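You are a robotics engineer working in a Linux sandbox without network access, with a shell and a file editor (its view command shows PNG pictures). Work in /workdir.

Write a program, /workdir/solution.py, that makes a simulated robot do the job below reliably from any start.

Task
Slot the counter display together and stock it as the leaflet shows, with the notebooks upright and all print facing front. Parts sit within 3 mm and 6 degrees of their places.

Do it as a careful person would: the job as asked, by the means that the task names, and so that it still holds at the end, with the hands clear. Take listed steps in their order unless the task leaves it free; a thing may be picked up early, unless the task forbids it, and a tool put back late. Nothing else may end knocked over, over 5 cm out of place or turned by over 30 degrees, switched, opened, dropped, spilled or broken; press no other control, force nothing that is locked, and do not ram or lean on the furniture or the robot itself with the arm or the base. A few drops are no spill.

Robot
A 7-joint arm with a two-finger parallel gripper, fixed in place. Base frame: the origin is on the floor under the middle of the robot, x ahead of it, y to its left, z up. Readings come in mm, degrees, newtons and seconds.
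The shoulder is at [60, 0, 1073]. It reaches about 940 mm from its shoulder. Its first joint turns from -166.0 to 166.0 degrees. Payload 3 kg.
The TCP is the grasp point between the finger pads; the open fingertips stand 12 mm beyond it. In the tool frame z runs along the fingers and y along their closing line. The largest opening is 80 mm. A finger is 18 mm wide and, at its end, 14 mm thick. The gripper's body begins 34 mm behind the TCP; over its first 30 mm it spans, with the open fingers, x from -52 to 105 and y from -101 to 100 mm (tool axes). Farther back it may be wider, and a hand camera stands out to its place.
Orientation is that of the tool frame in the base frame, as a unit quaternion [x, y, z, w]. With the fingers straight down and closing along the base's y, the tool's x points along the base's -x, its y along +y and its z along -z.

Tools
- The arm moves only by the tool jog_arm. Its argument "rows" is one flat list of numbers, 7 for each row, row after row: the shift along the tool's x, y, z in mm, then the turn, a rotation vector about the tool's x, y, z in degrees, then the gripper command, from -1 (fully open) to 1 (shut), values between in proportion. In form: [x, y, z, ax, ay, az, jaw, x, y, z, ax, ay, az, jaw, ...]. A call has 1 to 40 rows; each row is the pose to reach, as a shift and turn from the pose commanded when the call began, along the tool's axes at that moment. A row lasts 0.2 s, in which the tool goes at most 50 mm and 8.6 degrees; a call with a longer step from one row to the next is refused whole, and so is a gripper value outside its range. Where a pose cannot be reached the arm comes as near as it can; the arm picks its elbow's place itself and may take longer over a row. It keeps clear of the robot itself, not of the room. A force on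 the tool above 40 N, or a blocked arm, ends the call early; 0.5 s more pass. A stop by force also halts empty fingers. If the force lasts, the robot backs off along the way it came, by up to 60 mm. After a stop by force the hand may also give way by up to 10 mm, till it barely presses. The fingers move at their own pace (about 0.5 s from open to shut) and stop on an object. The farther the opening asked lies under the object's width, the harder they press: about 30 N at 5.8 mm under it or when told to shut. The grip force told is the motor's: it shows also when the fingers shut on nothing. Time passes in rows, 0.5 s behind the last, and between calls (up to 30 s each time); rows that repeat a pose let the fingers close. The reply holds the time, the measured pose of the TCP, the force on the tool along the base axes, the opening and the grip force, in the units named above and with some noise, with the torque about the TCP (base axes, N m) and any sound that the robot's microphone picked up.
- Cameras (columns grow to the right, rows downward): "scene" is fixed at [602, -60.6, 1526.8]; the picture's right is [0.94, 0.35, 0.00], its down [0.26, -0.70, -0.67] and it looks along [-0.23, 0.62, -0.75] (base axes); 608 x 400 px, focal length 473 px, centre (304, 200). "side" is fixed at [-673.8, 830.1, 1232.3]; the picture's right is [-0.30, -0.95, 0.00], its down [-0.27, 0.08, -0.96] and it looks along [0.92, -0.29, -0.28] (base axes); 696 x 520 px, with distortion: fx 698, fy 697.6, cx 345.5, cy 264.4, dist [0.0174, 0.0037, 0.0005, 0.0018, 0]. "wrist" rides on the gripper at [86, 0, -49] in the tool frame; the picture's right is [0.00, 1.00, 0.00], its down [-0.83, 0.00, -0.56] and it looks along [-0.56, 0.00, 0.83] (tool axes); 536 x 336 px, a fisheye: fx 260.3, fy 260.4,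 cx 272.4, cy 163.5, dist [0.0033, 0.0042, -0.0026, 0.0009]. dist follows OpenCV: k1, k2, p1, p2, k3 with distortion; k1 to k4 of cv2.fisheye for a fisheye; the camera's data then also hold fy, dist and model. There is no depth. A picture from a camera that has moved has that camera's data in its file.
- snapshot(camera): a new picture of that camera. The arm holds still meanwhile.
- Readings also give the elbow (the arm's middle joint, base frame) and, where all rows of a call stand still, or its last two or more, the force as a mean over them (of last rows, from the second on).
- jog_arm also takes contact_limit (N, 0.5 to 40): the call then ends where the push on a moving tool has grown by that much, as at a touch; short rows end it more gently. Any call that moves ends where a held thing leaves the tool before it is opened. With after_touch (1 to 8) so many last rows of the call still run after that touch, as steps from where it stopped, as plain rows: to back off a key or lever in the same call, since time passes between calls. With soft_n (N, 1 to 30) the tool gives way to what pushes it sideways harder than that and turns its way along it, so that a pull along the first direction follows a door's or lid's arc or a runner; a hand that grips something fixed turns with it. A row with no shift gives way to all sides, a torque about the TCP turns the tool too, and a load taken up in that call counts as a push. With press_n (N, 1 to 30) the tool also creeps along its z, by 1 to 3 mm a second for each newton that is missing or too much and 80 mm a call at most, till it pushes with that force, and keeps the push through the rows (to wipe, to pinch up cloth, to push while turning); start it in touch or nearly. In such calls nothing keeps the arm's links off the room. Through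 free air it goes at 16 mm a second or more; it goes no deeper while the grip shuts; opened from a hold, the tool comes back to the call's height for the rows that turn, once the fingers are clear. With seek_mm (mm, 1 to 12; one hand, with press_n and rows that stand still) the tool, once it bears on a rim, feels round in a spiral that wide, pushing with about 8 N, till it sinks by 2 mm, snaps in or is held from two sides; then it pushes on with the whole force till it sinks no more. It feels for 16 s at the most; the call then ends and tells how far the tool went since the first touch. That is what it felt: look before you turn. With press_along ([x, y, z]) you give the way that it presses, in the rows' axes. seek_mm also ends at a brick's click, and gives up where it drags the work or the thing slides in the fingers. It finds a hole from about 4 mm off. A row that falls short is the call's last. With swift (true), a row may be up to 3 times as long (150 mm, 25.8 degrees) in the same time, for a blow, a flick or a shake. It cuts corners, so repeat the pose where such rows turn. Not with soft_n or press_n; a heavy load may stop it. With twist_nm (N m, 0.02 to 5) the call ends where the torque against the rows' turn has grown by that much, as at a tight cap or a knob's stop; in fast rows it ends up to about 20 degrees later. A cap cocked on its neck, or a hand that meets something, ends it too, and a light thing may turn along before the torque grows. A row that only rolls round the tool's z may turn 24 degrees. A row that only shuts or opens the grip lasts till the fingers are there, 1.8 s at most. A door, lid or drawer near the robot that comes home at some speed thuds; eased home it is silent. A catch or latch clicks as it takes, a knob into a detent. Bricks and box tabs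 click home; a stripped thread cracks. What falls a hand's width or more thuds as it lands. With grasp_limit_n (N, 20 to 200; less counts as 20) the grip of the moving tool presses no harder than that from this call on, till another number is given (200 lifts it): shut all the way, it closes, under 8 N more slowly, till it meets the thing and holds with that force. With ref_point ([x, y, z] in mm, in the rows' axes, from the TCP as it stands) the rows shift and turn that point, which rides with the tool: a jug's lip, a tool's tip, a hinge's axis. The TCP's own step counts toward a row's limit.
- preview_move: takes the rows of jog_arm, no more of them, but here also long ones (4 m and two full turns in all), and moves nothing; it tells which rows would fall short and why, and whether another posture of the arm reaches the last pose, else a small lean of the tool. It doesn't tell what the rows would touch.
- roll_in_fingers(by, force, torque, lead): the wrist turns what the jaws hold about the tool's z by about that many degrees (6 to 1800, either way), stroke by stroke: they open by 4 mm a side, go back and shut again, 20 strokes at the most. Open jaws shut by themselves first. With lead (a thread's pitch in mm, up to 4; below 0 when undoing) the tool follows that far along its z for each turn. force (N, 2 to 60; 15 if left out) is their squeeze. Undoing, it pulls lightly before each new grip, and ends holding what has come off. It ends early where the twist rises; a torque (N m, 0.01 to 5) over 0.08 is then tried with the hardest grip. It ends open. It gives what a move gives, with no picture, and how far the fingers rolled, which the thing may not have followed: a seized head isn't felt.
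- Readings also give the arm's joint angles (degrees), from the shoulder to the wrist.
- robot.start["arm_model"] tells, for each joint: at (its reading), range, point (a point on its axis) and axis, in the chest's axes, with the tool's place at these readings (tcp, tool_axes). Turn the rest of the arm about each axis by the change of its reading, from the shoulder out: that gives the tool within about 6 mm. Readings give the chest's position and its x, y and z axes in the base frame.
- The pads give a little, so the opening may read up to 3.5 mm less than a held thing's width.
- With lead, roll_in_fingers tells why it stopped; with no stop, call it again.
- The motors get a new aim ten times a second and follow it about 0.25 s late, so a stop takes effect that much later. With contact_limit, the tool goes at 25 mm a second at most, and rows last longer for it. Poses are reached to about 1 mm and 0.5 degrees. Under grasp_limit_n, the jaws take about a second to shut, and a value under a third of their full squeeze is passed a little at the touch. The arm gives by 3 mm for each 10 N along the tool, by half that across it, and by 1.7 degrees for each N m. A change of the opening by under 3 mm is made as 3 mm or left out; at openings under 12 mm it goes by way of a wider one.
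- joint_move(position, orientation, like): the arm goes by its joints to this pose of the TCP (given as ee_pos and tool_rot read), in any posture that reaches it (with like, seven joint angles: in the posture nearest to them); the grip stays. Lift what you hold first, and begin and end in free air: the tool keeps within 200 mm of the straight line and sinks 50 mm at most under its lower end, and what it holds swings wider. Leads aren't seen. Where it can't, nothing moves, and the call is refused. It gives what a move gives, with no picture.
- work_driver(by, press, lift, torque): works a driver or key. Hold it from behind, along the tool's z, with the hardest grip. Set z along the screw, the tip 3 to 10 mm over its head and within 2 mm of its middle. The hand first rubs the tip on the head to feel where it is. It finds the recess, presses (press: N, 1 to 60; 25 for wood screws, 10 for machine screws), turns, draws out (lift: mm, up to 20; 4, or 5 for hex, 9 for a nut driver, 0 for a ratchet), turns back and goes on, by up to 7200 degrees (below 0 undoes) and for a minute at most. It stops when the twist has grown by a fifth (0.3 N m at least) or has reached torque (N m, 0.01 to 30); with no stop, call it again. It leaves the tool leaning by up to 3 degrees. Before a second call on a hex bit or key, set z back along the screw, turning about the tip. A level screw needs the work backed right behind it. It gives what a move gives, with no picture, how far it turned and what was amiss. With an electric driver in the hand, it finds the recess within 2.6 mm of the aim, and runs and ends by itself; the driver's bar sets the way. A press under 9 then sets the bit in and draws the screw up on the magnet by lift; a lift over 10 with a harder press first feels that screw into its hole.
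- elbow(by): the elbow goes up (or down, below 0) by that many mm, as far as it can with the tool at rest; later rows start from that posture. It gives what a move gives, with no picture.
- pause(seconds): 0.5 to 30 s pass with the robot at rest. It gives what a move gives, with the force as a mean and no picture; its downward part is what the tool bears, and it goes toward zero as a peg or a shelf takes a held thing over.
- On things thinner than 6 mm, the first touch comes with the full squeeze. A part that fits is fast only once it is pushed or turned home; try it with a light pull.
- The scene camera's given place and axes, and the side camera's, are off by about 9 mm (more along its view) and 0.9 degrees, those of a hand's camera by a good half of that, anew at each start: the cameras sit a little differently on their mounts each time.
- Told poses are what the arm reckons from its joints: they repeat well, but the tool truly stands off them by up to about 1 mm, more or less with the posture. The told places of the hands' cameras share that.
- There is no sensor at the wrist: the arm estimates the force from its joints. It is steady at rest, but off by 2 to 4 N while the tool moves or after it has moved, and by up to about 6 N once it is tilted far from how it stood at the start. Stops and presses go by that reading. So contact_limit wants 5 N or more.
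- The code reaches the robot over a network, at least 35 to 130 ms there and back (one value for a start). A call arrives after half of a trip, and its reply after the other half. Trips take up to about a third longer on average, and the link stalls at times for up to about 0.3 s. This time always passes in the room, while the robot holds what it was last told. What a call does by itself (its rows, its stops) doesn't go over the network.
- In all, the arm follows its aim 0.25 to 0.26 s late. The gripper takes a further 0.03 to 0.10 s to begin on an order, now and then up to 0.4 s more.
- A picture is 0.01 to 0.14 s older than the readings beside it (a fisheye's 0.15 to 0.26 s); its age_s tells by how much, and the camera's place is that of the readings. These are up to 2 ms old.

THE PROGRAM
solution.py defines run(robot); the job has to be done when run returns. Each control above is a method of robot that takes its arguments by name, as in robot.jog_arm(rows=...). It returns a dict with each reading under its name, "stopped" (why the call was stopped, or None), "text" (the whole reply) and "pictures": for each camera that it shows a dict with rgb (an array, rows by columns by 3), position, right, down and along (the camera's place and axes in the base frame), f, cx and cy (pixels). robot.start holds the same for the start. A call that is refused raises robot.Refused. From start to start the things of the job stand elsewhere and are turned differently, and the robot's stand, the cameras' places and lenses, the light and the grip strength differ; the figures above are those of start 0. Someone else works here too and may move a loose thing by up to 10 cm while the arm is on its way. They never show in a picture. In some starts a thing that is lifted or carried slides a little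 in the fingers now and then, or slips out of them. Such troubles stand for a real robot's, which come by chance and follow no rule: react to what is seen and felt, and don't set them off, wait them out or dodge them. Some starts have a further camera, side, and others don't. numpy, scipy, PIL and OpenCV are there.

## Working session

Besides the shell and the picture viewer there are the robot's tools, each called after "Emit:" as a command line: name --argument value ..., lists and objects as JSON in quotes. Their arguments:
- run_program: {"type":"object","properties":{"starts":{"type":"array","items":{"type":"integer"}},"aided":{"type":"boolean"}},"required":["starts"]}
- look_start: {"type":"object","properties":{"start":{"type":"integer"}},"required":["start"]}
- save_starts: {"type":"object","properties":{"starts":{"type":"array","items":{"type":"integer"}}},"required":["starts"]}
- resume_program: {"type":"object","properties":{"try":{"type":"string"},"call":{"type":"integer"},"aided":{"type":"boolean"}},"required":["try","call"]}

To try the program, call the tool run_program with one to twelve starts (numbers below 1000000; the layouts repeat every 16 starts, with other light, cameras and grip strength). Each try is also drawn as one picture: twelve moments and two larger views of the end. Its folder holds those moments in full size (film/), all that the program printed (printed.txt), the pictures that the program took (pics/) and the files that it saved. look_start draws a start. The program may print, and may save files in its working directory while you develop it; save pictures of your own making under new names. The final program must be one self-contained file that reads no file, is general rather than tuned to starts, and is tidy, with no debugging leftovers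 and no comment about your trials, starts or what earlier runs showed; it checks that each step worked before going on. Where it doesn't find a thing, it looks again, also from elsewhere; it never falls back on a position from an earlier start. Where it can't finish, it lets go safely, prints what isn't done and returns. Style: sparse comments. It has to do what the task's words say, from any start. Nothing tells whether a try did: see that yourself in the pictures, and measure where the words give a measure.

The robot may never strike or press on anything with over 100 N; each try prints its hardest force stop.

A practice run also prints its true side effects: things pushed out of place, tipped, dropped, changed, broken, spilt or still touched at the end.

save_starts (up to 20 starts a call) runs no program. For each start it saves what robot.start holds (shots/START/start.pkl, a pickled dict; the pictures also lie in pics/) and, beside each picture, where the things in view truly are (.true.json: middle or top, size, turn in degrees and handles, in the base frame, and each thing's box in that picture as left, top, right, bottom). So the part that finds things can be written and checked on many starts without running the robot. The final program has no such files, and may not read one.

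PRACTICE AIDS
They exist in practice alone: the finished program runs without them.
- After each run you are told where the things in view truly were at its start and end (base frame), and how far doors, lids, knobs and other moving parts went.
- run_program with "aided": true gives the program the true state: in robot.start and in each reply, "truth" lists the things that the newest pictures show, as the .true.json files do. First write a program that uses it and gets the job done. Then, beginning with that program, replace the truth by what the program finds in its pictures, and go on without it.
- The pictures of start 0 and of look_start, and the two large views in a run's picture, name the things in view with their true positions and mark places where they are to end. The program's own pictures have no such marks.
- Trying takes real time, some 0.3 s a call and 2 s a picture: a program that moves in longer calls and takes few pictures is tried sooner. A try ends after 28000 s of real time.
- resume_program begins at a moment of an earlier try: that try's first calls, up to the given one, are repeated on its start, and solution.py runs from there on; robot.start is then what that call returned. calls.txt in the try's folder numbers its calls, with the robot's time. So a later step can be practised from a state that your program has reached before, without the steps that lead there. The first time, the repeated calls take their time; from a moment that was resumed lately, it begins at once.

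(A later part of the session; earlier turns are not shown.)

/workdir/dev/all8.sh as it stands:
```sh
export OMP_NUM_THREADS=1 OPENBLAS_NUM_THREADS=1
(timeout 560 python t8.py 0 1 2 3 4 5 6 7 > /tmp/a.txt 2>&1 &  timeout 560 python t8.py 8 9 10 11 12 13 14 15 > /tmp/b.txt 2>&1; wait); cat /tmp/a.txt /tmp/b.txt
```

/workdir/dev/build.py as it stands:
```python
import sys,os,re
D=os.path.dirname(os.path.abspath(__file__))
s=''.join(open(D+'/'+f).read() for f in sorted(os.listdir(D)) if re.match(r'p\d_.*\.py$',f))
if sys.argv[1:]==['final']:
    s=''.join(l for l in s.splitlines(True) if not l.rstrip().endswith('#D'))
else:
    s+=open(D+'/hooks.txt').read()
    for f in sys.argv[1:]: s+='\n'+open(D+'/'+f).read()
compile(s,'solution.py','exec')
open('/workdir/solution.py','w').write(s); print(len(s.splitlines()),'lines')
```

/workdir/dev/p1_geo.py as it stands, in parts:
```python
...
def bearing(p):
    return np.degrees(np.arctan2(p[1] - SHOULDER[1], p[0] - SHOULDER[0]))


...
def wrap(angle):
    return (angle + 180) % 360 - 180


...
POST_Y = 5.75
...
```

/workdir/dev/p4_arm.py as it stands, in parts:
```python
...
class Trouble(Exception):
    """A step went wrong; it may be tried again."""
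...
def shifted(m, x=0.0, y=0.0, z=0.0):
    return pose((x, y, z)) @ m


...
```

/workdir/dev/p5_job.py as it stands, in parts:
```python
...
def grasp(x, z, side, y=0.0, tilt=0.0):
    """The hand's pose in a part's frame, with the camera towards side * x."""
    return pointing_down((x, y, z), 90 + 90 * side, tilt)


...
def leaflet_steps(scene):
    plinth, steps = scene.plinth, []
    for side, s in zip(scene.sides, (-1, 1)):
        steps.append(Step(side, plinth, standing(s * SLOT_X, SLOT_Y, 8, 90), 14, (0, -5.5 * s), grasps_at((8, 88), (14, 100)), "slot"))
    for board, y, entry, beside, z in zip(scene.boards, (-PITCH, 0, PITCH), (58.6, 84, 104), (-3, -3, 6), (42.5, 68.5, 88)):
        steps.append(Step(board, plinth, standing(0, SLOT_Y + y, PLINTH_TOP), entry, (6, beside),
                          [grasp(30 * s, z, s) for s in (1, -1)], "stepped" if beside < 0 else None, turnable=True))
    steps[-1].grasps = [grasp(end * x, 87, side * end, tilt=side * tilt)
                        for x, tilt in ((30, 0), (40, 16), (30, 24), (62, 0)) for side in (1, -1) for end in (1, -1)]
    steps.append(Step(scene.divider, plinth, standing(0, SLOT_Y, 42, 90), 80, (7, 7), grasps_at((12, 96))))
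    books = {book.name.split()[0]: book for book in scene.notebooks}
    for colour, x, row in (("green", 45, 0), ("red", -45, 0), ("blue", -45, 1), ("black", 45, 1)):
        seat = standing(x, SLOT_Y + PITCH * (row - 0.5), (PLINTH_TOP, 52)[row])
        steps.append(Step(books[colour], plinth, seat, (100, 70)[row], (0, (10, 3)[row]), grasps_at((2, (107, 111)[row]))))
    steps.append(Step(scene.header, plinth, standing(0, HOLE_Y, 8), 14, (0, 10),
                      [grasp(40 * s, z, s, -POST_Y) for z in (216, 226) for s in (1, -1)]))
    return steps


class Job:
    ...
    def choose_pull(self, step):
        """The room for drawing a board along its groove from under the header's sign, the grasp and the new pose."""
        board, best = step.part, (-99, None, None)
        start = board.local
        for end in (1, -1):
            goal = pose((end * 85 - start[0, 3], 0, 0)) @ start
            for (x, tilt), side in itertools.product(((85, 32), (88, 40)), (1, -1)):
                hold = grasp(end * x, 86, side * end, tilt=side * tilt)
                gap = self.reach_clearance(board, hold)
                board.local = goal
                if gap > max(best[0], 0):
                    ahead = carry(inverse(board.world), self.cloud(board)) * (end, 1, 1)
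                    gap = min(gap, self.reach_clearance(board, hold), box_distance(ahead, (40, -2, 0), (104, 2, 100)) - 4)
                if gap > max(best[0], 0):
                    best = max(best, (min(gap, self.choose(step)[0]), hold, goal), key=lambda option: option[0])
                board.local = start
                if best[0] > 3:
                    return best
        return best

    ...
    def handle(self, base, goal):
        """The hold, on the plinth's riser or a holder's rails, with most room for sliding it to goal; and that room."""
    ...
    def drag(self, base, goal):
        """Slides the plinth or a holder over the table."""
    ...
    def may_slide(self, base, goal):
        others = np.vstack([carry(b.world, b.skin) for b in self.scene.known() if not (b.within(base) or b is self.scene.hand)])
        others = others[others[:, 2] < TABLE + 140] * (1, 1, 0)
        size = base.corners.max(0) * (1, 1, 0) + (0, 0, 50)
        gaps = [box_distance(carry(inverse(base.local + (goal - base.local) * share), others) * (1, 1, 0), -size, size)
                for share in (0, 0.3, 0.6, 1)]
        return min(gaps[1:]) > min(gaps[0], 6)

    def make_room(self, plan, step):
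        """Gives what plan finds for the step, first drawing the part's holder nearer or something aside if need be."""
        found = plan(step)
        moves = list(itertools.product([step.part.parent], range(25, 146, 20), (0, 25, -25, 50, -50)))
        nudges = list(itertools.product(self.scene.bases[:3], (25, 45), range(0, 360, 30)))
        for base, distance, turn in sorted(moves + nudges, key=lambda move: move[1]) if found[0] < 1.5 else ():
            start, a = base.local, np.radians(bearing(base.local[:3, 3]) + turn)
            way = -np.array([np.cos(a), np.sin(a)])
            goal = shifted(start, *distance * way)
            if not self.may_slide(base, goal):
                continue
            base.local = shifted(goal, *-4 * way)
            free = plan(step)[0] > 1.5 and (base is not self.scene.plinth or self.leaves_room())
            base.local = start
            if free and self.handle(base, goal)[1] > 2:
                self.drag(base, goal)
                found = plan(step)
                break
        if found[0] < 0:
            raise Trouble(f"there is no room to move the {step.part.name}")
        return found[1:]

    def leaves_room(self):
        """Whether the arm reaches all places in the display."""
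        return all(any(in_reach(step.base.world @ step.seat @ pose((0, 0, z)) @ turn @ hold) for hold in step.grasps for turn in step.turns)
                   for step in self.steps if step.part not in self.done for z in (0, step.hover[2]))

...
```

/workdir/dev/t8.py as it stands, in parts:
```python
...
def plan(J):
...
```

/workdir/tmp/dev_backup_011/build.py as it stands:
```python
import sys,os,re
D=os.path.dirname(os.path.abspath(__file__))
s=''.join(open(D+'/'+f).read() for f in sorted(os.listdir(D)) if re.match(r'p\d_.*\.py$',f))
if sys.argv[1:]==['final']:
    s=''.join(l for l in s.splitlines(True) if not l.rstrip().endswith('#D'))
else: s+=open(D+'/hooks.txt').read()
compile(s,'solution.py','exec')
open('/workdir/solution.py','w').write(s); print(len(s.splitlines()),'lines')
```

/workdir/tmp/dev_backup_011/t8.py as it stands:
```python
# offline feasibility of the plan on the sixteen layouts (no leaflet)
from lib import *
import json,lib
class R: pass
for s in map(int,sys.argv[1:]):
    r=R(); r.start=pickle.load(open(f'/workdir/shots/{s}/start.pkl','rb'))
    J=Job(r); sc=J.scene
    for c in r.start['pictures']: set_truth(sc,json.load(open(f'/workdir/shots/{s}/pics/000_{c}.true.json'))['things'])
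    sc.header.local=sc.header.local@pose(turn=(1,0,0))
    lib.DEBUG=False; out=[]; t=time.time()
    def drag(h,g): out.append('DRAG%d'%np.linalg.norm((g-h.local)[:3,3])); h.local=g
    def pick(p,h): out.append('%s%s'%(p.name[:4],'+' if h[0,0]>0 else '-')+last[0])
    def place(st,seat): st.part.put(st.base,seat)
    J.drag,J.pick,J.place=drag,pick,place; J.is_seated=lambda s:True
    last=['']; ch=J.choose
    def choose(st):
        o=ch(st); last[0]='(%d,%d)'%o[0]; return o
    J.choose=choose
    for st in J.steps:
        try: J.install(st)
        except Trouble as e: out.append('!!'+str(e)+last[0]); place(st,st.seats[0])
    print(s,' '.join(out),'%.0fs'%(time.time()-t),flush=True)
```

View /workdir/tmp/a.png

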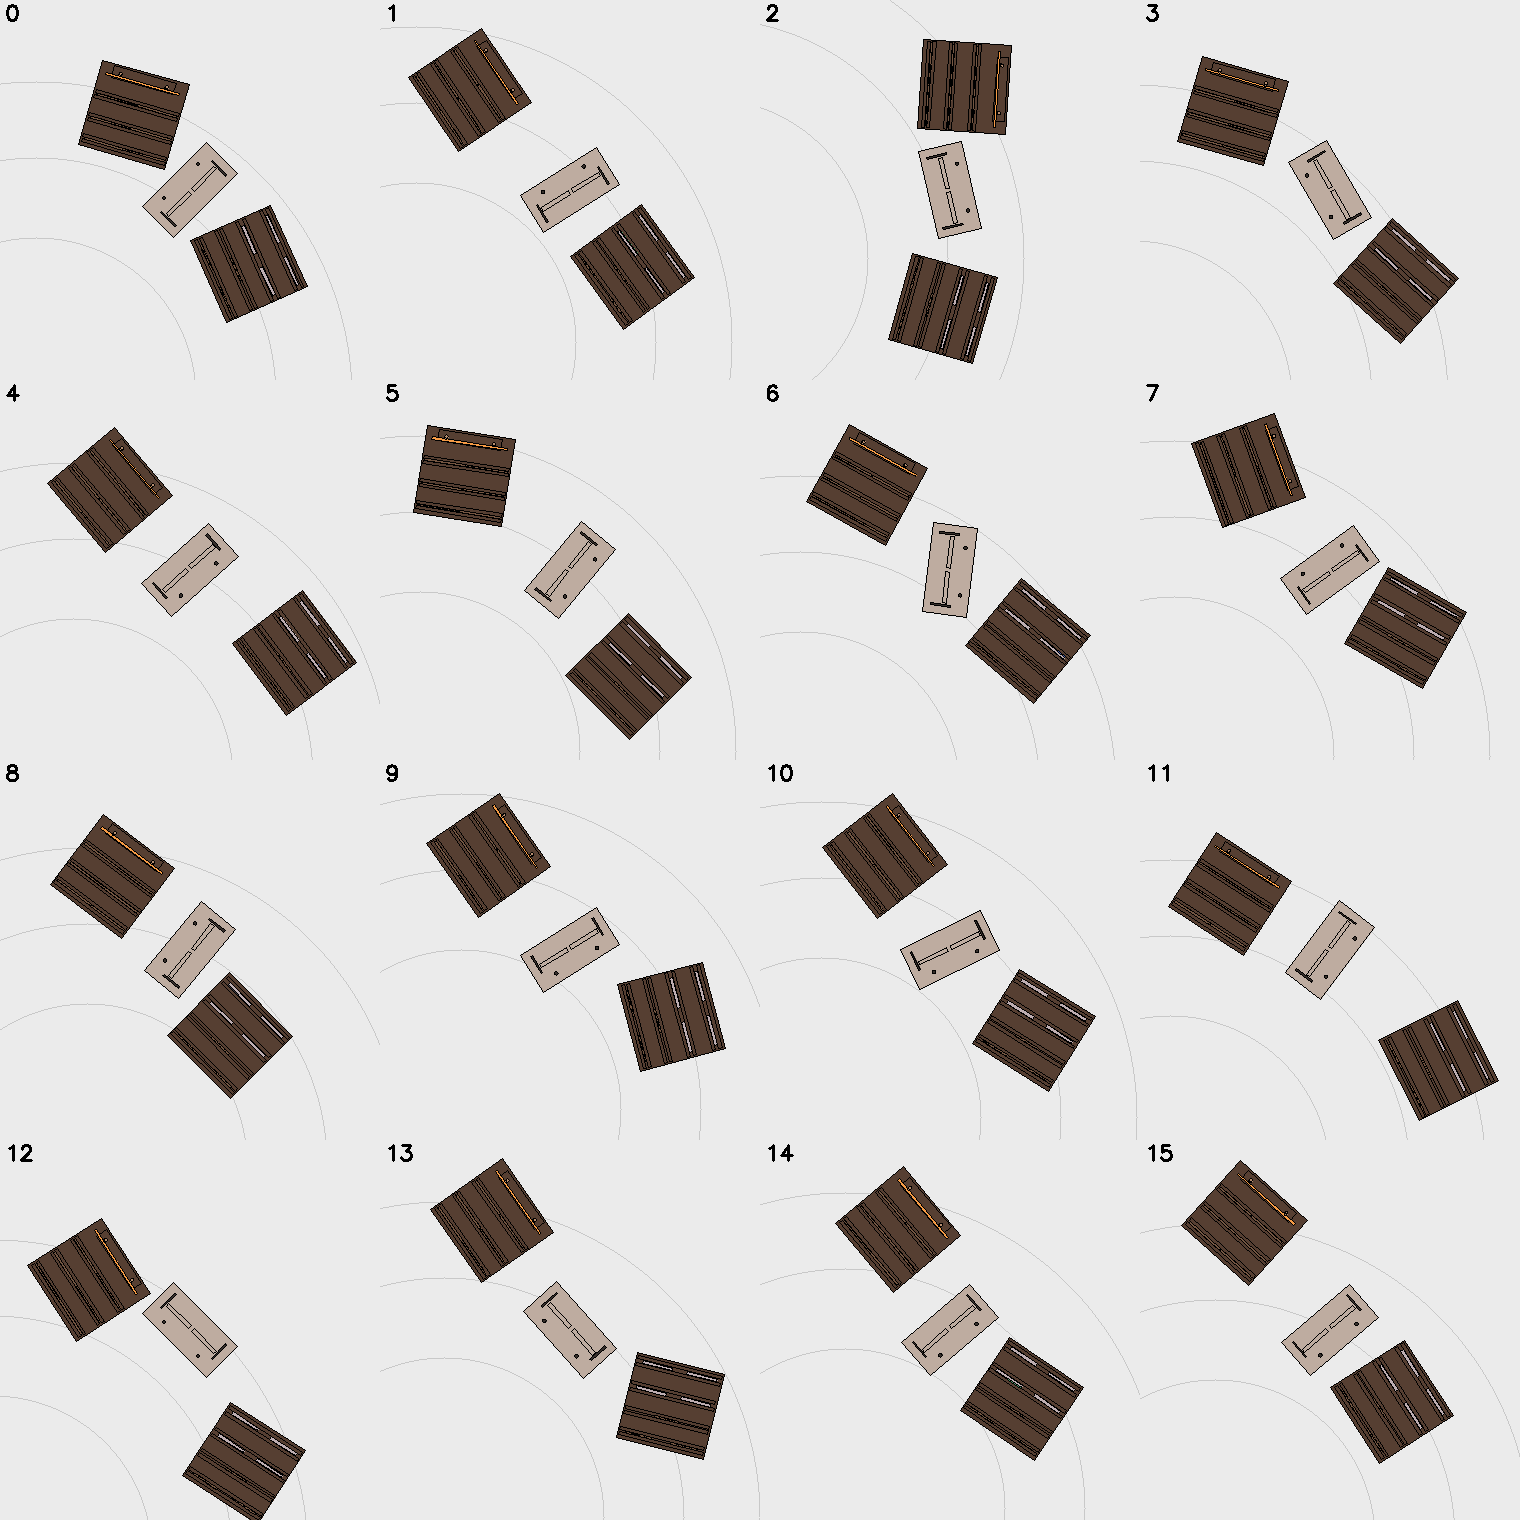

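```bash
cd /workdir/dev; python3 - <<'E'
p=open('p5_job.py').read()
p=p.replace("[grasp(40 * s, z, s, -POST_Y) for z in (216, 226) for s in (1, -1)]","[grasp(x, 216, s, -POST_Y) for x in (0, 45, -45) for s in (1, -1)]")
p=p.replace("self.scene.bases[:3], (25, 45), range","self.scene.bases[:3], (25, 45, 70), range")
p=p.replace("((85, 32), (88, 40)), (1, -1))","((85, 32), (87, 36), (88, 40)), (1, -1))")
open('p5_job.py','w').write(p)
E
sh all8.sh
```

```text
0 low #1(3) DRAG:boar45 pull-85 tall#5(11) DRAG:boar25 DRAG:boar64 22s
1 pull85 tall#4(12) 5s
2 pull85 tall#8(5) DRAG:boar44 head#2(13) DRAG:boar44 7s
3 side#2(7) low #1(3) DRAG:boar44 pull-85 tall#5(11) gree#1(10) DRAG:book45 blac#1(9) DRAG:boar45 DRAG:boar87 DRAG:book45 13s
4 DRAG:boar24 pull85 tall#4(11) 6s
5 low #1(3) pull85 tall#4(11) DRAG:boar24 9s
6 DRAG:boar25 pull85 tall#4(13) DRAG:boar104 DRAG:boar94 27s
7 DRAG:boar25 pull85 tall#4(12) head#2(13) 19s
8 DRAG:boar45 pull85 tall#4(12) DRAG:boar24 head#2(13) DRAG:boar37 28s
9 DRAG:boar45 pull85 tall#4(12) DRAG:boar45 28s
10 DRAG:boar45 !!there is no room to move the tall cross board DRAG:boar45 16s
11 pull85 tall#4(12) DRAG:book45 DRAG:boar24 DRAG:book45 8s
12 DRAG:plin44 DRAG:boar24 pull85 tall#4(12) 24s
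13 DRAG:boar45 pull85 tall#4(12) DRAG:boar85 DRAG:boar50 25s
14 DRAG:boar45 pull85 tall#4(11) DRAG:boar45 20s
15 pull85 tall#4(12) DRAG:boar64 head#2(13) DRAG:boar64 7s
```

```bash
cd /workdir/dev; python3 - <<'E'
p=open('p5_job.py').read()
a=p.index('    def make_room('); b=p.index('    def leaves_room(')
p=p[:a]+'''    def helpful_move(self, plan, step):
        """The shortest slide of a holder or the plinth after which plan finds room for the step."""
        moves = list(itertools.product([step.part.parent], range(25, 146, 20), (0, 25, -25, 50, -50)))
        moves += itertools.product(self.scene.bases[:3], (25, 45, 70), range(0, 360, 30))
        for base, distance, turn in sorted(moves, key=lambda move: move[1] + 30 * (abs(wrap(move[2])) > 50)):
            start, a = base.local, np.radians(bearing(base.local[:3, 3]) + turn)
            short, goal = (shifted(start, -d * np.cos(a), -d * np.sin(a)) for d in (distance - 5, distance))
            free = self.may_slide(base, goal)
            for base.local in (short, goal):
                free = free and plan(step)[0] > 1.5 and (base is not self.scene.plinth or self.leaves_room())
            base.local = start
            if free and self.handle(base, goal)[1] > 2:
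                return base, goal

    def make_room(self, plan, step):
        """Gives what plan finds for the step, first sliding something out of the way or nearer if need be."""
        gap, *found = plan(step)
        move = gap < 1.5 and self.helpful_move(plan, step)
        if move:
            self.drag(*move)
            gap, *found = plan(step)
        if gap < 0:
            raise Trouble(f"there is no room to move the {step.part.name}")
        return found

'''+p[b:]
open('p5_job.py','w').write(p)
E
sh all8.sh
```

```text
0 low #1(3) DRAG:boar45 pull-85 tall#5(11) DRAG:boar25 DRAG:boar64 18s
1 pull85 tall#4(12) 5s
2 pull85 tall#8(5) DRAG:boar44 head#2(13) DRAG:boar44 7s
3 side#2(7) low #1(3) DRAG:boar44 pull-85 tall#5(11) gree#1(10) DRAG:book45 blac#1(9) DRAG:boar45 DRAG:boar87 DRAG:book45 14s
4 DRAG:boar25 pull85 tall#4(10) 8s
5 low #1(3) pull85 tall#4(11) DRAG:boar24 10s
6 DRAG:boar25 pull85 tall#4(13) DRAG:boar104 DRAG:boar94 42s
7 DRAG:boar44 pull85 tall#4(12) DRAG:boar44 20s
8 DRAG:boar45 pull85 tall#4(12) DRAG:boar24 head#2(13) DRAG:boar37 33s
9 DRAG:boar65 pull85 tall#4(10) DRAG:boar65 26s
10 DRAG:boar84 pull85 tall#4(10) DRAG:boar84 49s
11 pull85 tall#4(12) DRAG:book45 DRAG:boar24 DRAG:book45 10s
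12 DRAG:plin44 DRAG:boar24 pull85 tall#4(12) 35s
13 DRAG:boar45 pull85 tall#4(12) DRAG:boar85 DRAG:boar50 35s
14 DRAG:boar45 pull85 tall#4(11) DRAG:boar45 14s
15 pull85 tall#4(12) DRAG:boar64 head#2(13) DRAG:boar64 7s
```

```bash
cd /workdir/dev; python build.py; cat > summ.py <<'E'
# summ.py RUNPREFIX : per part, the probes that it took
import sys,re,glob
for d in sorted(glob.glob('/workdir/runs/%s*'%sys.argv[1])):
    o=d.split('_start')[1].ljust(5)
    for l in open(d+'/notes.txt'):
        b=[[float(x) for x in s.split()] for s in re.findall(r'\[([-0-9. ]*)\]',l)]
        w=l.split()[0]
        if w=='=====': o+=' |'+l.split()[1][:3]
        if w=='toe': o+=' t%.0f'%b[1][2]
        if w=='stepped': o+=' s%.0f'%b[0][2]
        if w=='insert': o+=' %.0f'%b[1][2]
        if w=='slide': o+=' SLID'+l.split()[1]
        if w=='trouble': o+=' !'+l[8:50].strip()+'!'
        if w=='drag' and 'holder' in l or w=='drag' and 'plinth' in l: o+=' D'
        if w=='end': o+='  T'+l.split()[5]
    print(o)
E
```

```text
1467 lines
```

Emit:
run_program --starts '[16,18,28,24,41,1005,30,10,35,38]' --aided true

```text
start 16: the program ran to its end; ended at 903 s after 379 calls; force stops 0; side effects: display side1 is still touched; picture: runs/014_start16/film.png
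truly, at the start (base frame, mm): display plinth middle [444.0, 518.0, 766.0], turned 45.0 degrees; side board middle [485.0, 350.0, 807.0], turned -66.0 degrees; side board middle [533.0, 244.0, 807.0], turned -66.0 degrees; low cross board middle [279.0, 619.0, 772.0], turned -16.0 degrees; medium cross board middle [294.0, 672.0, 785.0], turned -16.0 degrees; tall cross board middle [311.0, 730.0, 798.0], turned -16.0 degrees; divider middle [559.0, 319.0, 800.0], turned -66.0 degrees; display notebook middle [697.0, 318.0, 811.0], turned -66.0 degrees; display notebook middle [591.0, 396.0, 811.0], turned -66.0 degrees; display notebook middle [637.0, 292.0, 811.0], turned -66.0 degrees; display notebook middle [650.0, 422.0, 811.0], turned -66.0 degrees; header sign middle [328.0, 789.0, 870.0], turned -16.0 degrees
truly, at the end (base frame, mm): display plinth middle [443.0, 516.0, 766.0], turned 45.0 degrees; side board middle [389.0, 443.0, 807.0], turned 135.0 degrees; side board middle [493.0, 549.0, 1085.0], turned 135.0 degrees; low cross board middle [279.0, 619.0, 772.0], turned -16.0 degrees; medium cross board middle [294.0, 672.0, 785.0], turned -16.0 degrees; tall cross board middle [311.0, 730.0, 798.0], turned -16.0 degrees; divider middle [554.0, 316.0, 800.0], turned -66.0 degrees; display notebook middle [692.0, 315.0, 811.0], turned -66.0 degrees; display notebook middle [586.0, 392.0, 811.0], turned -66.0 degrees; display notebook middle [633.0, 289.0, 811.0], turned -66.0 degrees; display notebook middle [645.0, 419.0, 811.0], turned -66.0 degrees; header sign middle [328.0, 789.0, 870.0], turned -16.0 degrees; leaflet middle [673.0, 766.0, 873.0], turned -45.0 degrees; book holder middle [586.0, 330.0, 752.0], turned -66.0 degrees; board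 holder middle [304.0, 706.0, 760.0], turned -16.0 degrees
side board slide 31.08 3.10
side board trouble the side board has slid in the fingers
side board trouble the side board does not go in
side board trouble the side board does not go in
side board trouble the side board does not go in
side board trouble the side board does not go in
side board trouble the side board does not go in
Stopped: the side board does not go in
Not done: side board
Not done: low cross board
Not done: medium cross board
Not done: tall cross board
Not done: divider
Not done: green notebook
Not done: red notebook
Not done: blue notebook
Not done: black notebook
Not done: header
side board end 379 calls 48 pictures 902.50 s; real 1856.44 cpu 33.85

start 18: the program ran to its end; ended at 811 s after 375 calls; force stops 0; side effects: display side0 is still touched; picture: runs/014_start18/film.png
truly, at the start (base frame, mm): display plinth middle [665.0, 171.0, 766.0], turned -77.0 degrees; side board middle [576.0, -45.0, 807.0], turned -106.0 degrees; side board middle [544.0, -157.0, 807.0], turned -106.0 degrees; low cross board middle [612.0, 435.0, 772.0], turned -94.0 degrees; medium cross board middle [667.0, 431.0, 785.0], turned -94.0 degrees; tall cross board middle [727.0, 427.0, 798.0], turned -94.0 degrees; divider middle [613.0, -116.0, 800.0], turned -106.0 degrees; display notebook middle [717.0, -206.0, 811.0], turned -106.0 degrees; display notebook middle [686.0, -78.0, 811.0], turned -106.0 degrees; display notebook middle [655.0, -188.0, 811.0], turned -106.0 degrees; display notebook middle [749.0, -96.0, 811.0], turned -106.0 degrees; header sign middle [788.0, 422.0, 870.0], turned -94.0 degrees; book holder middle [647.0, -126.0, 752.0], turned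 -106.0 degrees
truly, at the end (base frame, mm): display plinth middle [668.0, 156.0, 766.0], turned -76.0 degrees; side board middle [627.0, 230.0, 1085.0], turned 14.0 degrees; side board middle [537.0, -155.0, 807.0], turned -105.0 degrees; low cross board middle [612.0, 435.0, 772.0], turned -94.0 degrees; medium cross board middle [667.0, 431.0, 785.0], turned -94.0 degrees; tall cross board middle [727.0, 427.0, 798.0], turned -94.0 degrees; divider middle [606.0, -114.0, 800.0], turned -105.0 degrees; display notebook middle [711.0, -202.0, 811.0], turned -105.0 degrees; display notebook middle [679.0, -75.0, 811.0], turned -106.0 degrees; display notebook middle [648.0, -185.0, 811.0], turned -105.0 degrees; display notebook middle [741.0, -92.0, 811.0], turned -105.0 degrees; header sign middle [788.0, 422.0, 870.0], turned -94.0 degrees; board holder middle [702.0, 428.0, 760.0], turned -94.0 degrees
side board trouble the side board does not go in
side board trouble the side board does not go in
side board trouble the side board does not go in
side board trouble the side board does not go in
side board trouble the side board does not go in
side board trouble the side board does not go in
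Stopped: the side board does not go in
Not done: side board
Not done: side board
Not done: low cross board
Not done: medium cross board
Not done: tall cross board
Not done: divider
Not done: green notebook
Not done: red notebook
Not done: blue notebook
Not done: black notebook
Not done: header
side board end 375 calls 43 pictures 810.60 s; real 1636.09 cpu 24.44

start 28: the program ran to its end; ended at 1424 s after 592 calls; force stops 0; side effects: none; picture: runs/014_start28/film.png
truly, at the start (base frame, mm): display plinth middle [557.0, 563.0, 766.0], turned 135.0 degrees; side board middle [595.0, 185.0, 807.0], turned -33.0 degrees; side board middle [692.0, 122.0, 807.0], turned -33.0 degrees; low cross board middle [229.0, 640.0, 772.0], turned -57.0 degrees; medium cross board middle [276.0, 670.0, 785.0], turned -57.0 degrees; tall cross board middle [326.0, 702.0, 798.0], turned -57.0 degrees; divider middle [673.0, 200.0, 800.0], turned -33.0 degrees; display notebook middle [790.0, 273.0, 811.0], turned -33.0 degrees; display notebook middle [659.0, 281.0, 811.0], turned -33.0 degrees; display notebook middle [754.0, 219.0, 811.0], turned -33.0 degrees; display notebook middle [694.0, 335.0, 811.0], turned -33.0 degrees; header sign middle [378.0, 735.0, 870.0], turned -57.0 degrees; book holder middle [693.0, 229.0, 752.0], turned -33.0 degrees
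truly, at the end (base frame, mm): display plinth middle [591.0, 536.0, 766.0], turned 135.0 degrees; side board middle [664.0, 481.0, 807.0], turned -135.0 degrees; side board middle [536.0, 608.0, 807.0], turned -135.0 degrees; low cross board middle [612.0, 556.0, 786.0], turned -45.0 degrees; medium cross board middle [600.0, 544.0, 799.0], turned 135.0 degrees; tall cross board middle [588.0, 533.0, 812.0], turned -45.0 degrees; divider middle [600.0, 544.0, 834.0], turned -137.0 degrees; display notebook middle [639.0, 519.0, 825.0], turned 135.0 degrees; display notebook middle [574.0, 583.0, 825.0], turned 135.0 degrees; display notebook middle [626.0, 507.0, 855.0], turned 135.0 degrees; display notebook middle [563.0, 570.0, 855.0], turned 135.0 degrees; header sign middle [572.0, 515.0, 870.0], turned 135.0 degrees; leaflet middle [812.0, 625.0, 873.0], turned -35.0 degrees; board holder middle [298.0, 664.0, 760.0], turned -58.0 degrees; book holder middle [688.0, 223.0, 752.0], turned -31.0 degrees
side board trouble the side board does not go in
side board trouble not seated
side board trouble the side board does not go in
side board trouble the side board does not go in
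green notebook trouble the green notebook does not go in
green notebook slide 20.47 7.30
header end 592 calls 94 pictures 1424.30 s; real 2197.68 cpu 91.72

start 24: the program crashed; ended at 61 s after 32 calls; force stops 0; side effects: none; picture: runs/014_start24/film.png
truly, at the start (base frame, mm): display plinth middle [316.0, 533.0, 766.0], turned 51.0 degrees; side board middle [311.0, 296.0, 807.0], turned -45.0 degrees; side board middle [393.0, 214.0, 807.0], turned -45.0 degrees; low cross board middle [68.0, 645.0, 772.0], turned -37.0 degrees; medium cross board middle [101.0, 689.0, 785.0], turned -37.0 degrees; tall cross board middle [137.0, 737.0, 798.0], turned -37.0 degrees; divider middle [391.0, 294.0, 800.0], turned -45.0 degrees; display notebook middle [519.0, 342.0, 811.0], turned -45.0 degrees; display notebook middle [392.0, 376.0, 811.0], turned -45.0 degrees; display notebook middle [473.0, 296.0, 811.0], turned -45.0 degrees; display notebook middle [438.0, 423.0, 811.0], turned -45.0 degrees; header sign middle [174.0, 787.0, 870.0], turned -37.0 degrees; book holder middle [415.0, 319.0, 752.0], turned -45.0 degrees; leaflet middle [592.0, 632.0, 873.0], turned -51.0 degrees
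truly, at the end (base frame, mm): display plinth middle [316.0, 533.0, 766.0], turned 51.0 degrees; side board middle [319.0, 288.0, 807.0], turned -45.0 degrees; side board middle [393.0, 214.0, 807.0], turned -45.0 degrees; low cross board middle [68.0, 645.0, 772.0], turned -37.0 degrees; medium cross board middle [101.0, 689.0, 785.0], turned -37.0 degrees; tall cross board middle [137.0, 737.0, 798.0], turned -37.0 degrees; divider middle [391.0, 294.0, 800.0], turned -45.0 degrees; display notebook middle [519.0, 342.0, 811.0], turned -45.0 degrees; display notebook middle [392.0, 377.0, 811.0], turned -45.0 degrees; display notebook middle [473.0, 296.0, 811.0], turned -45.0 degrees; display notebook middle [438.0, 423.0, 811.0], turned -45.0 degrees; header sign middle [174.0, 787.0, 870.0], turned -37.0 degrees; book holder middle [415.0, 319.0, 752.0], turned -45.0 degrees
side board trouble the side board has slipped out of the fingers
Stopped: the side board has slipped out of the fingers
side board end 32 calls 11 pictures 61.20 s; real 68.34 cpu 10.78
Traceback (most recent call last):
  File "solution.py", line 1463, in run
    job.run()
    ~~~~~~~^^
  File "solution.py", line 1368, in run
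    self.rise()
    ~~~~~~~~~^^
  File "solution.py", line 991, in rise
    self.arm.move(*(way[1:] or [pulled_in(shifted(here, z=self.height() - here[2, 3]))]), step=30)
    ~~~~~~~~~~~~~^^^^^^^^^^^^^^^^^^^^^^^^^^^^^^^^^^^^^^^^^^^^^^^^^^^^^^^^^^^^^^^^^^^^^^^^^^^^^^^^^
  File "solution.py", line 801, in move
    if not self.follow(way):
           ~~~~~~~~~~~^^^^^
  File "solution.py", line 793, in follow
    raise Dropped(f"the {self.held.name} has slipped out of the fingers")
<run_path>.Dropped: the side board has slipped out of the fingers

start 41: the program crashed; ended at 415 s after 179 calls; force stops 0; side effects: none; picture: runs/014_start41/film.png
truly, at the start (base frame, mm): display plinth middle [332.0, 398.0, 766.0], turned -148.0 degrees; side board middle [483.0, 264.0, 807.0], turned -75.0 degrees; side board middle [512.0, 152.0, 807.0], turned -75.0 degrees; low cross board middle [55.0, 584.0, 772.0], turned -55.0 degrees; medium cross board middle [100.0, 615.0, 785.0], turned -55.0 degrees; tall cross board middle [149.0, 649.0, 798.0], turned -55.0 degrees; divider middle [551.0, 222.0, 800.0], turned -75.0 degrees; display notebook middle [686.0, 198.0, 811.0], turned -75.0 degrees; display notebook middle [594.0, 292.0, 811.0], turned -75.0 degrees; display notebook middle [623.0, 182.0, 811.0], turned -75.0 degrees; display notebook middle [657.0, 309.0, 811.0], turned -75.0 degrees; header sign middle [200.0, 684.0, 870.0], turned -55.0 degrees; board holder middle [129.0, 635.0, 760.0], turned -55.0 degrees
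truly, at the end (base frame, mm): display plinth middle [332.0, 398.0, 766.0], turned -147.0 degrees; side board middle [400.0, 457.0, 807.0], turned -57.0 degrees; side board middle [249.0, 360.0, 807.0], turned -57.0 degrees; low cross board middle [316.0, 423.0, 786.0], turned 33.0 degrees; medium cross board middle [325.0, 409.0, 799.0], turned 33.0 degrees; tall cross board middle [334.0, 395.0, 812.0], turned -147.0 degrees; divider middle [550.0, 222.0, 801.0], turned -75.0 degrees; display notebook middle [685.0, 199.0, 811.0], turned -75.0 degrees; display notebook middle [593.0, 293.0, 811.0], turned -75.0 degrees; display notebook middle [623.0, 182.0, 811.0], turned -75.0 degrees; display notebook middle [656.0, 309.0, 811.0], turned -75.0 degrees; header sign middle [191.0, 705.0, 870.0], turned -56.0 degrees; book holder middle [583.0, 232.0, 752.0], turned -75.0 degrees
divider trouble the divider has slipped out of the fingers
Stopped: the divider has slipped out of the fingers
divider end 179 calls 41 pictures 415.00 s; real 594.61 cpu 52.46
Traceback (most recent call last):
  File "solution.py", line 1463, in run
    job.run()
    ~~~~~~~^^
  File "solution.py", line 1368, in run
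    self.rise()
    ~~~~~~~~~^^
  File "solution.py", line 991, in rise
    self.arm.move(*(way[1:] or [pulled_in(shifted(here, z=self.height() - here[2, 3]))]), step=30)
    ~~~~~~~~~~~~~^^^^^^^^^^^^^^^^^^^^^^^^^^^^^^^^^^^^^^^^^^^^^^^^^^^^^^^^^^^^^^^^^^^^^^^^^^^^^^^^^
  File "solution.py", line 801, in move
    if not self.follow(way):
           ~~~~~~~~~~~^^^^^
  File "solution.py", line 793, in follow
    raise Dropped(f"the {self.held.name} has slipped out of the fingers")
<run_path>.Dropped: the divider has slipped out of the fingers

start 1005: the program ran to its end; ended at 1140 s after 485 calls; force stops 0; side effects: display black is still touched; picture: runs/014_start1005/film.png
truly, at the start (base frame, mm): display plinth middle [374.0, 469.0, 766.0], turned 132.0 degrees; side board middle [546.0, 205.0, 807.0], turned -14.0 degrees; side board middle [659.0, 178.0, 807.0], turned -14.0 degrees; low cross board middle [105.0, 691.0, 772.0], turned -55.0 degrees; medium cross board middle [150.0, 722.0, 785.0], turned -55.0 degrees; tall cross board middle [200.0, 756.0, 798.0], turned -55.0 degrees; divider middle [616.0, 245.0, 800.0], turned -14.0 degrees; display notebook middle [701.0, 353.0, 811.0], turned -14.0 degrees; display notebook middle [575.0, 317.0, 811.0], turned -14.0 degrees; display notebook middle [685.0, 289.0, 811.0], turned -14.0 degrees; display notebook middle [590.0, 380.0, 811.0], turned -14.0 degrees; header sign middle [250.0, 791.0, 870.0], turned -55.0 degrees; book holder middle [624.0, 279.0, 752.0], turned -14.0 degrees
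truly, at the end (base frame, mm): display plinth middle [374.0, 469.0, 766.0], turned 132.0 degrees; side board middle [444.0, 411.0, 807.0], turned -138.0 degrees; side board middle [324.0, 546.0, 807.0], turned -138.0 degrees; low cross board middle [396.0, 490.0, 786.0], turned 132.0 degrees; medium cross board middle [384.0, 478.0, 799.0], turned 132.0 degrees; tall cross board middle [371.0, 467.0, 812.0], turned -48.0 degrees; divider middle [384.0, 479.0, 835.0], turned -138.0 degrees; display notebook middle [421.0, 449.0, 825.0], turned 131.0 degrees; display notebook middle [360.0, 517.0, 825.0], turned 132.0 degrees; display notebook middle [408.0, 437.0, 855.0], turned 131.0 degrees; display notebook middle [347.0, 502.0, 1088.0], turned 131.0 degrees; header sign middle [280.0, 825.0, 870.0], turned -56.0 degrees
side board trouble not seated
tall cross board trouble moved? board holder
tall cross board trouble the board holder is not where it was
black notebook slide 20.58 8.20
black notebook trouble the black notebook has slid in the fingers
black notebook slide 20.93 8.20
black notebook trouble the black notebook has slid in the fingers
black notebook slide 21.60 8.20
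black notebook trouble the black notebook has slid in the fingers
black notebook trouble no clear way to the plinth
black notebook slide 20.16 8.20
black notebook trouble the black notebook has slid in the fingers
black notebook trouble no clear way to the plinth
Stopped: no clear way to the plinth
Not done: black notebook
Not done: header
black notebook end 485 calls 93 pictures 1139.70 s; real 1555.58 cpu 100.15

start 30: the program ran to its end; ended at 776 s after 347 calls; force stops 0; side effects: none; picture: runs/014_start30/film.png
truly, at the start (base frame, mm): display plinth middle [323.0, 447.0, 766.0], turned -139.0 degrees; side board middle [404.0, 233.0, 807.0], turned -34.0 degrees; side board middle [500.0, 168.0, 807.0], turned -34.0 degrees; low cross board middle [124.0, 641.0, 772.0], turned -50.0 degrees; medium cross board middle [166.0, 676.0, 785.0], turned -50.0 degrees; tall cross board middle [212.0, 715.0, 798.0], turned -50.0 degrees; divider middle [483.0, 246.0, 800.0], turned -34.0 degrees; display notebook middle [600.0, 317.0, 811.0], turned -34.0 degrees; display notebook middle [469.0, 328.0, 811.0], turned -34.0 degrees; display notebook middle [563.0, 264.0, 811.0], turned -34.0 degrees; display notebook middle [506.0, 381.0, 811.0], turned -34.0 degrees; header sign middle [259.0, 754.0, 870.0], turned -50.0 degrees; book holder middle [502.0, 275.0, 752.0], turned -34.0 degrees
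truly, at the end (base frame, mm): display plinth middle [344.0, 416.0, 766.0], turned -152.0 degrees; side board middle [417.0, 470.0, 807.0], turned -62.0 degrees; side board middle [258.0, 386.0, 807.0], turned -62.0 degrees; low cross board middle [330.0, 444.0, 786.0], turned 28.0 degrees; medium cross board middle [338.0, 428.0, 799.0], turned 28.0 degrees; tall cross board middle [346.0, 413.0, 812.0], turned 28.0 degrees; divider middle [337.0, 429.0, 834.0], turned -62.0 degrees; display notebook middle [374.0, 456.0, 825.0], turned -152.0 degrees; display notebook middle [294.0, 415.0, 825.0], turned -152.0 degrees; display notebook middle [381.0, 442.0, 855.0], turned -152.0 degrees; display notebook middle [302.0, 399.0, 855.0], turned -152.0 degrees; header sign middle [356.0, 394.0, 870.0], turned -152.0 degrees; board holder middle [191.0, 699.0, 760.0], turned -50.0 degrees
tall cross board trouble moved? plinth
header trouble not seated
header end 347 calls 72 pictures 775.50 s; real 1121.48 cpu 57.14

start 10: the program ran to its end; ended at 814 s after 363 calls; force stops 0; side effects: display side0 is still touched; picture: runs/014_start10/film.png
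truly, at the start (base frame, mm): display plinth middle [381.0, 419.0, 766.0], turned -154.0 degrees; side board middle [494.0, 174.0, 807.0], turned -32.0 degrees; side board middle [592.0, 112.0, 807.0], turned -32.0 degrees; low cross board middle [148.0, 597.0, 772.0], turned -52.0 degrees; medium cross board middle [191.0, 632.0, 785.0], turned -52.0 degrees; tall cross board middle [238.0, 669.0, 798.0], turned -52.0 degrees; divider middle [572.0, 189.0, 800.0], turned -32.0 degrees; display notebook middle [687.0, 265.0, 811.0], turned -32.0 degrees; display notebook middle [556.0, 270.0, 811.0], turned -32.0 degrees; display notebook middle [652.0, 210.0, 811.0], turned -32.0 degrees; display notebook middle [591.0, 325.0, 811.0], turned -32.0 degrees; header sign middle [286.0, 707.0, 870.0], turned -52.0 degrees; board holder middle [219.0, 653.0, 760.0], turned -52.0 degrees; book holder middle [591.0, 219.0, 752.0], turned -32.0 degrees
truly, at the end (base frame, mm): display plinth middle [369.0, 413.0, 766.0], turned -154.0 degrees; side board middle [436.0, 464.0, 1086.0], turned -64.0 degrees; side board middle [589.0, 105.0, 807.0], turned -32.0 degrees; low cross board middle [148.0, 597.0, 772.0], turned -52.0 degrees; medium cross board middle [191.0, 632.0, 785.0], turned -52.0 degrees; tall cross board middle [238.0, 669.0, 798.0], turned -52.0 degrees; divider middle [568.0, 182.0, 800.0], turned -32.0 degrees; display notebook middle [682.0, 259.0, 811.0], turned -32.0 degrees; display notebook middle [551.0, 263.0, 811.0], turned -32.0 degrees; display notebook middle [648.0, 203.0, 811.0], turned -32.0 degrees; display notebook middle [585.0, 318.0, 811.0], turned -32.0 degrees; header sign middle [286.0, 707.0, 870.0], turned -52.0 degrees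; leaflet middle [677.0, 568.0, 873.0], turned -43.0 degrees
side board trouble the side board does not go in
side board trouble the side board does not go in
side board trouble the side board does not go in
side board trouble the side board does not go in
side board trouble the side board does not go in
side board trouble the side board does not go in
Stopped: the side board does not go in
Not done: side board
Not done: side board
Not done: low cross board
Not done: medium cross board
Not done: tall cross board
Not done: divider
Not done: green notebook
Not done: red notebook
Not done: blue notebook
Not done: black notebook
Not done: header
side board end 363 calls 43 pictures 813.50 s; real 1498.36 cpu 26.00

start 35: the program ran to its end; ended at 790 s after 343 calls; force stops 0; side effects: none; picture: runs/014_start35/film.png
truly, at the start (base frame, mm): display plinth middle [556.0, 527.0, 766.0], turned 120.0 degrees; side board middle [619.0, 272.0, 807.0], turned -42.0 degrees; side board middle [704.0, 193.0, 807.0], turned -42.0 degrees; low cross board middle [290.0, 637.0, 772.0], turned -16.0 degrees; medium cross board middle [304.0, 690.0, 785.0], turned -16.0 degrees; tall cross board middle [320.0, 747.0, 798.0], turned -16.0 degrees; divider middle [698.0, 273.0, 800.0], turned -42.0 degrees; display notebook middle [825.0, 327.0, 811.0], turned -42.0 degrees; display notebook middle [697.0, 356.0, 811.0], turned -42.0 degrees; display notebook middle [781.0, 279.0, 811.0], turned -42.0 degrees; display notebook middle [740.0, 404.0, 811.0], turned -42.0 degrees; header sign middle [337.0, 807.0, 870.0], turned -16.0 degrees
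truly, at the end (base frame, mm): display plinth middle [558.0, 524.0, 766.0], turned 120.0 degrees; side board middle [614.0, 452.0, 807.0], turned -150.0 degrees; side board middle [524.0, 608.0, 807.0], turned -150.0 degrees; low cross board middle [584.0, 538.0, 786.0], turned 120.0 degrees; medium cross board middle [569.0, 530.0, 799.0], turned 120.0 degrees; tall cross board middle [225.0, 730.0, 798.0], turned -16.0 degrees; divider middle [695.0, 268.0, 800.0], turned -42.0 degrees; display notebook middle [822.0, 323.0, 811.0], turned -42.0 degrees; display notebook middle [693.0, 351.0, 811.0], turned -42.0 degrees; display notebook middle [778.0, 275.0, 811.0], turned -42.0 degrees; display notebook middle [737.0, 399.0, 811.0], turned -42.0 degrees; header sign middle [323.0, 764.0, 870.0], turned -16.0 degrees; board holder middle [300.0, 681.0, 760.0], turned -16.0 degrees
side board trouble the side board does not go in
side board trouble the side board does not go in
side board trouble the side board does not go in
tall cross board trouble out of reach
tall cross board trouble out of reach
tall cross board trouble out of reach
tall cross board trouble out of reach
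tall cross board trouble out of reach
tall cross board trouble out of reach
Stopped: out of reach
Not done: tall cross board
Not done: divider
Not done: green notebook
Not done: red notebook
Not done: blue notebook
Not done: black notebook
Not done: header
tall cross board end 343 calls 52 pictures 786.30 s; real 1362.76 cpu 41.57

start 38: the program ran to its end; ended at 892 s after 374 calls; force stops 0; side effects: display side0 is still touched; picture: runs/014_start38/film.png
truly, at the start (base frame, mm): display plinth middle [435.0, 553.0, 766.0], turned -97.0 degrees; side board middle [528.0, 344.0, 807.0], turned -40.0 degrees; side board middle [617.0, 270.0, 807.0], turned -40.0 degrees; low cross board middle [184.0, 687.0, 772.0], turned -29.0 degrees; medium cross board middle [211.0, 735.0, 785.0], turned -29.0 degrees; tall cross board middle [240.0, 788.0, 798.0], turned -29.0 degrees; divider middle [607.0, 349.0, 800.0], turned -40.0 degrees; display notebook middle [731.0, 409.0, 811.0], turned -40.0 degrees; display notebook middle [602.0, 432.0, 811.0], turned -40.0 degrees; display notebook middle [690.0, 359.0, 811.0], turned -40.0 degrees; display notebook middle [644.0, 482.0, 811.0], turned -40.0 degrees; header sign middle [269.0, 842.0, 870.0], turned -29.0 degrees
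truly, at the end (base frame, mm): display plinth middle [432.0, 537.0, 766.0], turned -97.0 degrees; side board middle [426.0, 625.0, 1084.0], turned -7.0 degrees; side board middle [612.0, 262.0, 807.0], turned -39.0 degrees; low cross board middle [184.0, 687.0, 772.0], turned -29.0 degrees; medium cross board middle [211.0, 735.0, 785.0], turned -29.0 degrees; tall cross board middle [240.0, 788.0, 798.0], turned -29.0 degrees; divider middle [601.0, 341.0, 800.0], turned -39.0 degrees; display notebook middle [725.0, 402.0, 811.0], turned -39.0 degrees; display notebook middle [595.0, 424.0, 811.0], turned -39.0 degrees; display notebook middle [684.0, 352.0, 811.0], turned -39.0 degrees; display notebook middle [636.0, 474.0, 811.0], turned -39.0 degrees; header sign middle [269.0, 842.0, 870.0], turned -29.0 degrees; leaflet middle [568.0, 847.0, 873.0], turned -54.0 degrees; board holder middle [228.0, 766.0, 760.0], turned -29.0 degrees
side board trouble the side board does not go in
side board trouble the side board does not go in
side board trouble the side board does not go in
side board trouble the side board does not go in
side board trouble the side board does not go in
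side board trouble the side board does not go in
Stopped: the side board does not go in
Not done: side board
Not done: side board
Not done: low cross board
Not done: medium cross board
Not done: tall cross board
Not done: divider
Not done: green notebook
Not done: red notebook
Not done: blue notebook
Not done: black notebook
Not done: header
side board end 374 calls 43 pictures 891.50 s; real 1690.70 cpu 26.13
```

```bash
cd /workdir/dev; python summ.py 014
```

```text
10    |sid t14 t14 t14 t14 t14 t14 t14 !the side board does not go in! |sid t7 1 t14 t14 t14 t14 t14 t14 t14 !the side board does not go in! |sid t8 2 t14 t14 t14 t14 t14 t14 t14 !the side board does not go in! |sid t8 0 t13 t13 t14 t14 t13 t13 t14 !the side board does not go in! |sid t9 1 t14 t14 t14 t14 t13 t14 t14 !the side board does not go in! |sid t9 -1 t13 t13 t14 t14 t13 t14 t14 !the side board does not go in!  T813.50
1005  |sid t13 t14 t14 t14 t5 -1 !not seated! |sid t14 t14 t14 t4 -0 |low s35 0 |med s59 1 |tal D !moved? board holder! !the board holder is not where it was! |tal 1 |div 0 |gre -0 |red -0 |blu 1 |bla SLID20.58 !the black notebook has slid in the fingers! |bla t9 -4 SLID20.93 !the black notebook has slid in the fingers! |bla t9 -4 SLID21.60 !the black notebook has slid in the fingers! |bla t9 -4 !no clear way to the plinth! |bla t9 -0 SLID20.16 !the black notebook has slid in the fingers! |bla t9 -4 !no clear way to the plinth!  T1139.70
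16    |sid t4 0 |sid SLID31.08 !the side board has slid in the fingers! |sid t16 t9 -0 t14 t14 t14 t13 t13 t13 t13 !the side board does not go in! |sid t9 -1 t13 t14 t14 t13 t13 t13 t12 !the side board does not go in! |sid t8 -2 t15 t14 t14 t14 t14 t14 t14 !the side board does not go in! |sid t9 0 t14 t14 t13 t13 t13 t13 t12 !the side board does not go in! |sid t9 -1 t14 t14 t14 t14 t14 t13 t14 !the side board does not go in!  T902.50
18    |sid t14 t13 t14 t14 t13 t14 t13 !the side board does not go in! |sid t10 0 t14 t13 t14 t14 t13 t14 t13 !the side board does not go in! |sid t8 -0 t18 t18 t18 t18 t18 t19 t18 !the side board does not go in! |sid t7 4 4 4 4 4 4 4 t14 t13 t13 t13 t12 t13 t12 !the side board does not go in! |sid t9 -1 t14 t14 t14 t14 t13 t13 t13 !the side board does not go in! |sid t9 -1 t14 t13 t13 t14 t13 t13 t13 !the side board does not go in!  T810.60
24    |sid !the side board has slipped out of the fing!  T61.20
28    |sid t13 t14 t14 t15 t14 t15 t15 !the side board does not go in! |sid t6 1 t13 t14 t14 t14 t5 -0 !not seated! |sid D t14 t14 t14 t14 t14 t14 t14 !the side board does not go in! |sid t9 0 t14 t13 t14 t13 t14 t13 t14 !the side board does not go in! |sid t9 -1 t4 1 |low s35 1 |med s88 4 |tal D 2 |div 0 |gre 21 21 21 21 21 21 21 21 21 21 21 21 21 21 21 !the green notebook does not go in! |gre SLID20.47 t9 1 -0 |red 0 |blu -1 |bla 0 |hea 1  T1424.30
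30    |sid t7 0 |sid t14 t14 t14 t14 t6 1 |low s35 -0 |med s60 19 20 -0 |tal D !moved? plinth! 1 |div 0 |gre 0 |red -0 |blu 0 |bla 0 |hea 0 !not seated! D  T775.50
35    |sid t4 0 |sid t14 t15 t15 t15 t14 t14 t15 !the side board does not go in! |sid t6 3 t14 t14 t14 t14 t14 t14 t14 !the side board does not go in! |sid t8 2 t14 t13 t14 t14 t14 t14 t14 !the side board does not go in! |sid t9 -0 t14 t4 0 |low s35 0 |med s59 20 20 0 |tal D !out of reach! |tal !out of reach! |tal !out of reach! |tal !out of reach! |tal !out of reach! |tal !out of reach!  T786.30
38    |sid t14 t14 t14 t14 t14 t14 t14 !the side board does not go in! |sid t9 0 t15 t14 t15 t15 t15 t14 t14 !the side board does not go in! |sid t16 t16 t16 t9 1 t13 t14 t14 t13 t13 t13 t13 !the side board does not go in! |sid t9 -0 t14 t15 t15 t15 t15 t15 t15 !the side board does not go in! |sid t8 3 t12 t12 t13 t13 t12 t13 t13 !the side board does not go in! |sid t9 -1 t14 t14 t14 t14 t13 t14 t14 !the side board does not go in!  T891.50
41    |sid t7 0 |sid t6 0 |low s35 -0 |med s60 0 |tal D 1 |div !the divider has slipped out of the fingers!  T415.00
```

```bash
cd /workdir/runs; grep -E "^(stop|toe|hover|taken)" 014_start10/notes.txt | head -14 | sed 's/the force on the tool changed by as much as was asked[^[]*/F /' | cut -c1-170; echo; grep -E "^(stop|toe|hover|taken)" 014_start30/notes.txt | head -20 | sed 's/the force on the tool changed by as much as was asked[^[]*/F /' | cut -c1-170
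```

```text
taken [-0.41 -0.01 0.77 0.19 0.43 -0.01] 28.10 [38.10 13.90 -15.70 142.70 10.00 24.40 -134.00]
hover [0.09 6.36 55.60 0.17 0.08 -0.28]
stop stopped in row 12: F [448.90 458.00 850.30] [0.30 -1.70 0.20]
toe [0 0] [-0.77 -0.45 14.17] [0.30 -1.70 0.20]
stop stopped in row 15: F [452.20 457.70 850.40] [0.80 -1.70 -0.60]
toe [1.20 0] [0.46 0.84 14.14] [0.80 -1.70 -0.60]
stop stopped in row 15: F [451.70 459.70 850.50] [0.00 -1.90 0.20]
toe [-1.20 0] [-1.41 0.28 14.12] [0.00 -1.90 0.20]
stop stopped in row 17: F [453.60 459.30 850.90] [0.50 -1.50 -0.20]
toe [0 1] [0.07 0.32 14.36] [0.50 -1.50 -0.20]
stop stopped in row 11: F [448.30 456.90 850.10] [-1.20 -1.40 0.90]
toe [0 -1] [-0.62 -1.21 14.06] [-1.20 -1.40 0.90]
stop stopped in row 12: F [451.50 455.90 850.60] [0.00 -1.40 1.60]
toe [2.40 0.50] [1.82 0.25 14.43] [0.00 -1.40 1.60]

taken [-0.99 0.16 0.13 0.20 0.29 -0.07] 35.70 [27.80 7.20 5.10 152.90 -1.20 20.00 -111.60]
hover [1.17 5.25 56.16 0.05 -0.03 0.05]
toe [0 0] [0.00 1.55 6.77] [1.20 0.80 -0.10]
stop stopped in row 9: F [386.50 510.90 836.30] [1.00 -0.20 1.00]
taken [0.28 0.01 0.08 -0.02 -0.21 0.13] 36.10 [19.00 13.50 1.00 143.20 0.80 22.20 -126.70]
hover [0.78 -5.44 56.19 -0.05 -0.34 -0.01]
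stop stopped in row 8: F [238.90 380.20 848.00] [-0.60 -1.00 4.30]
stop stopped in row 2: F [239.00 380.30 848.00] [0.50 -1.10 4.90]
toe [0 0] [-0.07 1.05 13.79] [0.50 -1.10 4.90]
stop stopped in row 6: F [240.20 379.60 848.30] [0.00 0.20 0.30]
stop stopped in row 5: F [241.90 380.60 848.50] [-0.60 0.00 0.20]
toe [1.20 0] [1.80 1.06 13.83] [-0.60 0.00 0.20]
stop stopped in row 6: F [238.80 381.40 848.80] [-1.60 -0.20 2.10]
toe [-1.20 0] [-1.65 0.01 14.34] [-1.60 -0.20 2.10]
stop stopped in row 8: F [240.60 381.30 848.60] [-0.60 -0.70 4.30]
stop stopped in row 2: F [241.10 381.80 848.70] [0.30 -1.70 4.40]
toe [0 1] [0.19 3.62 14.49] [0.30 -1.70 4.40]
toe [0 -1] [-0.15 -3.18 5.97] [-1.40 -0.30 0.30]
stop stopped in row 7: F [249.10 389.30 836.60] [-1.00 -2.40 0.00]
taken [-0.09 0.43 0.24 0.05 0.08 0.03] 36.30 [56.20 41.60 26.70 108.30 -29.70 36.90 -28.80]
```

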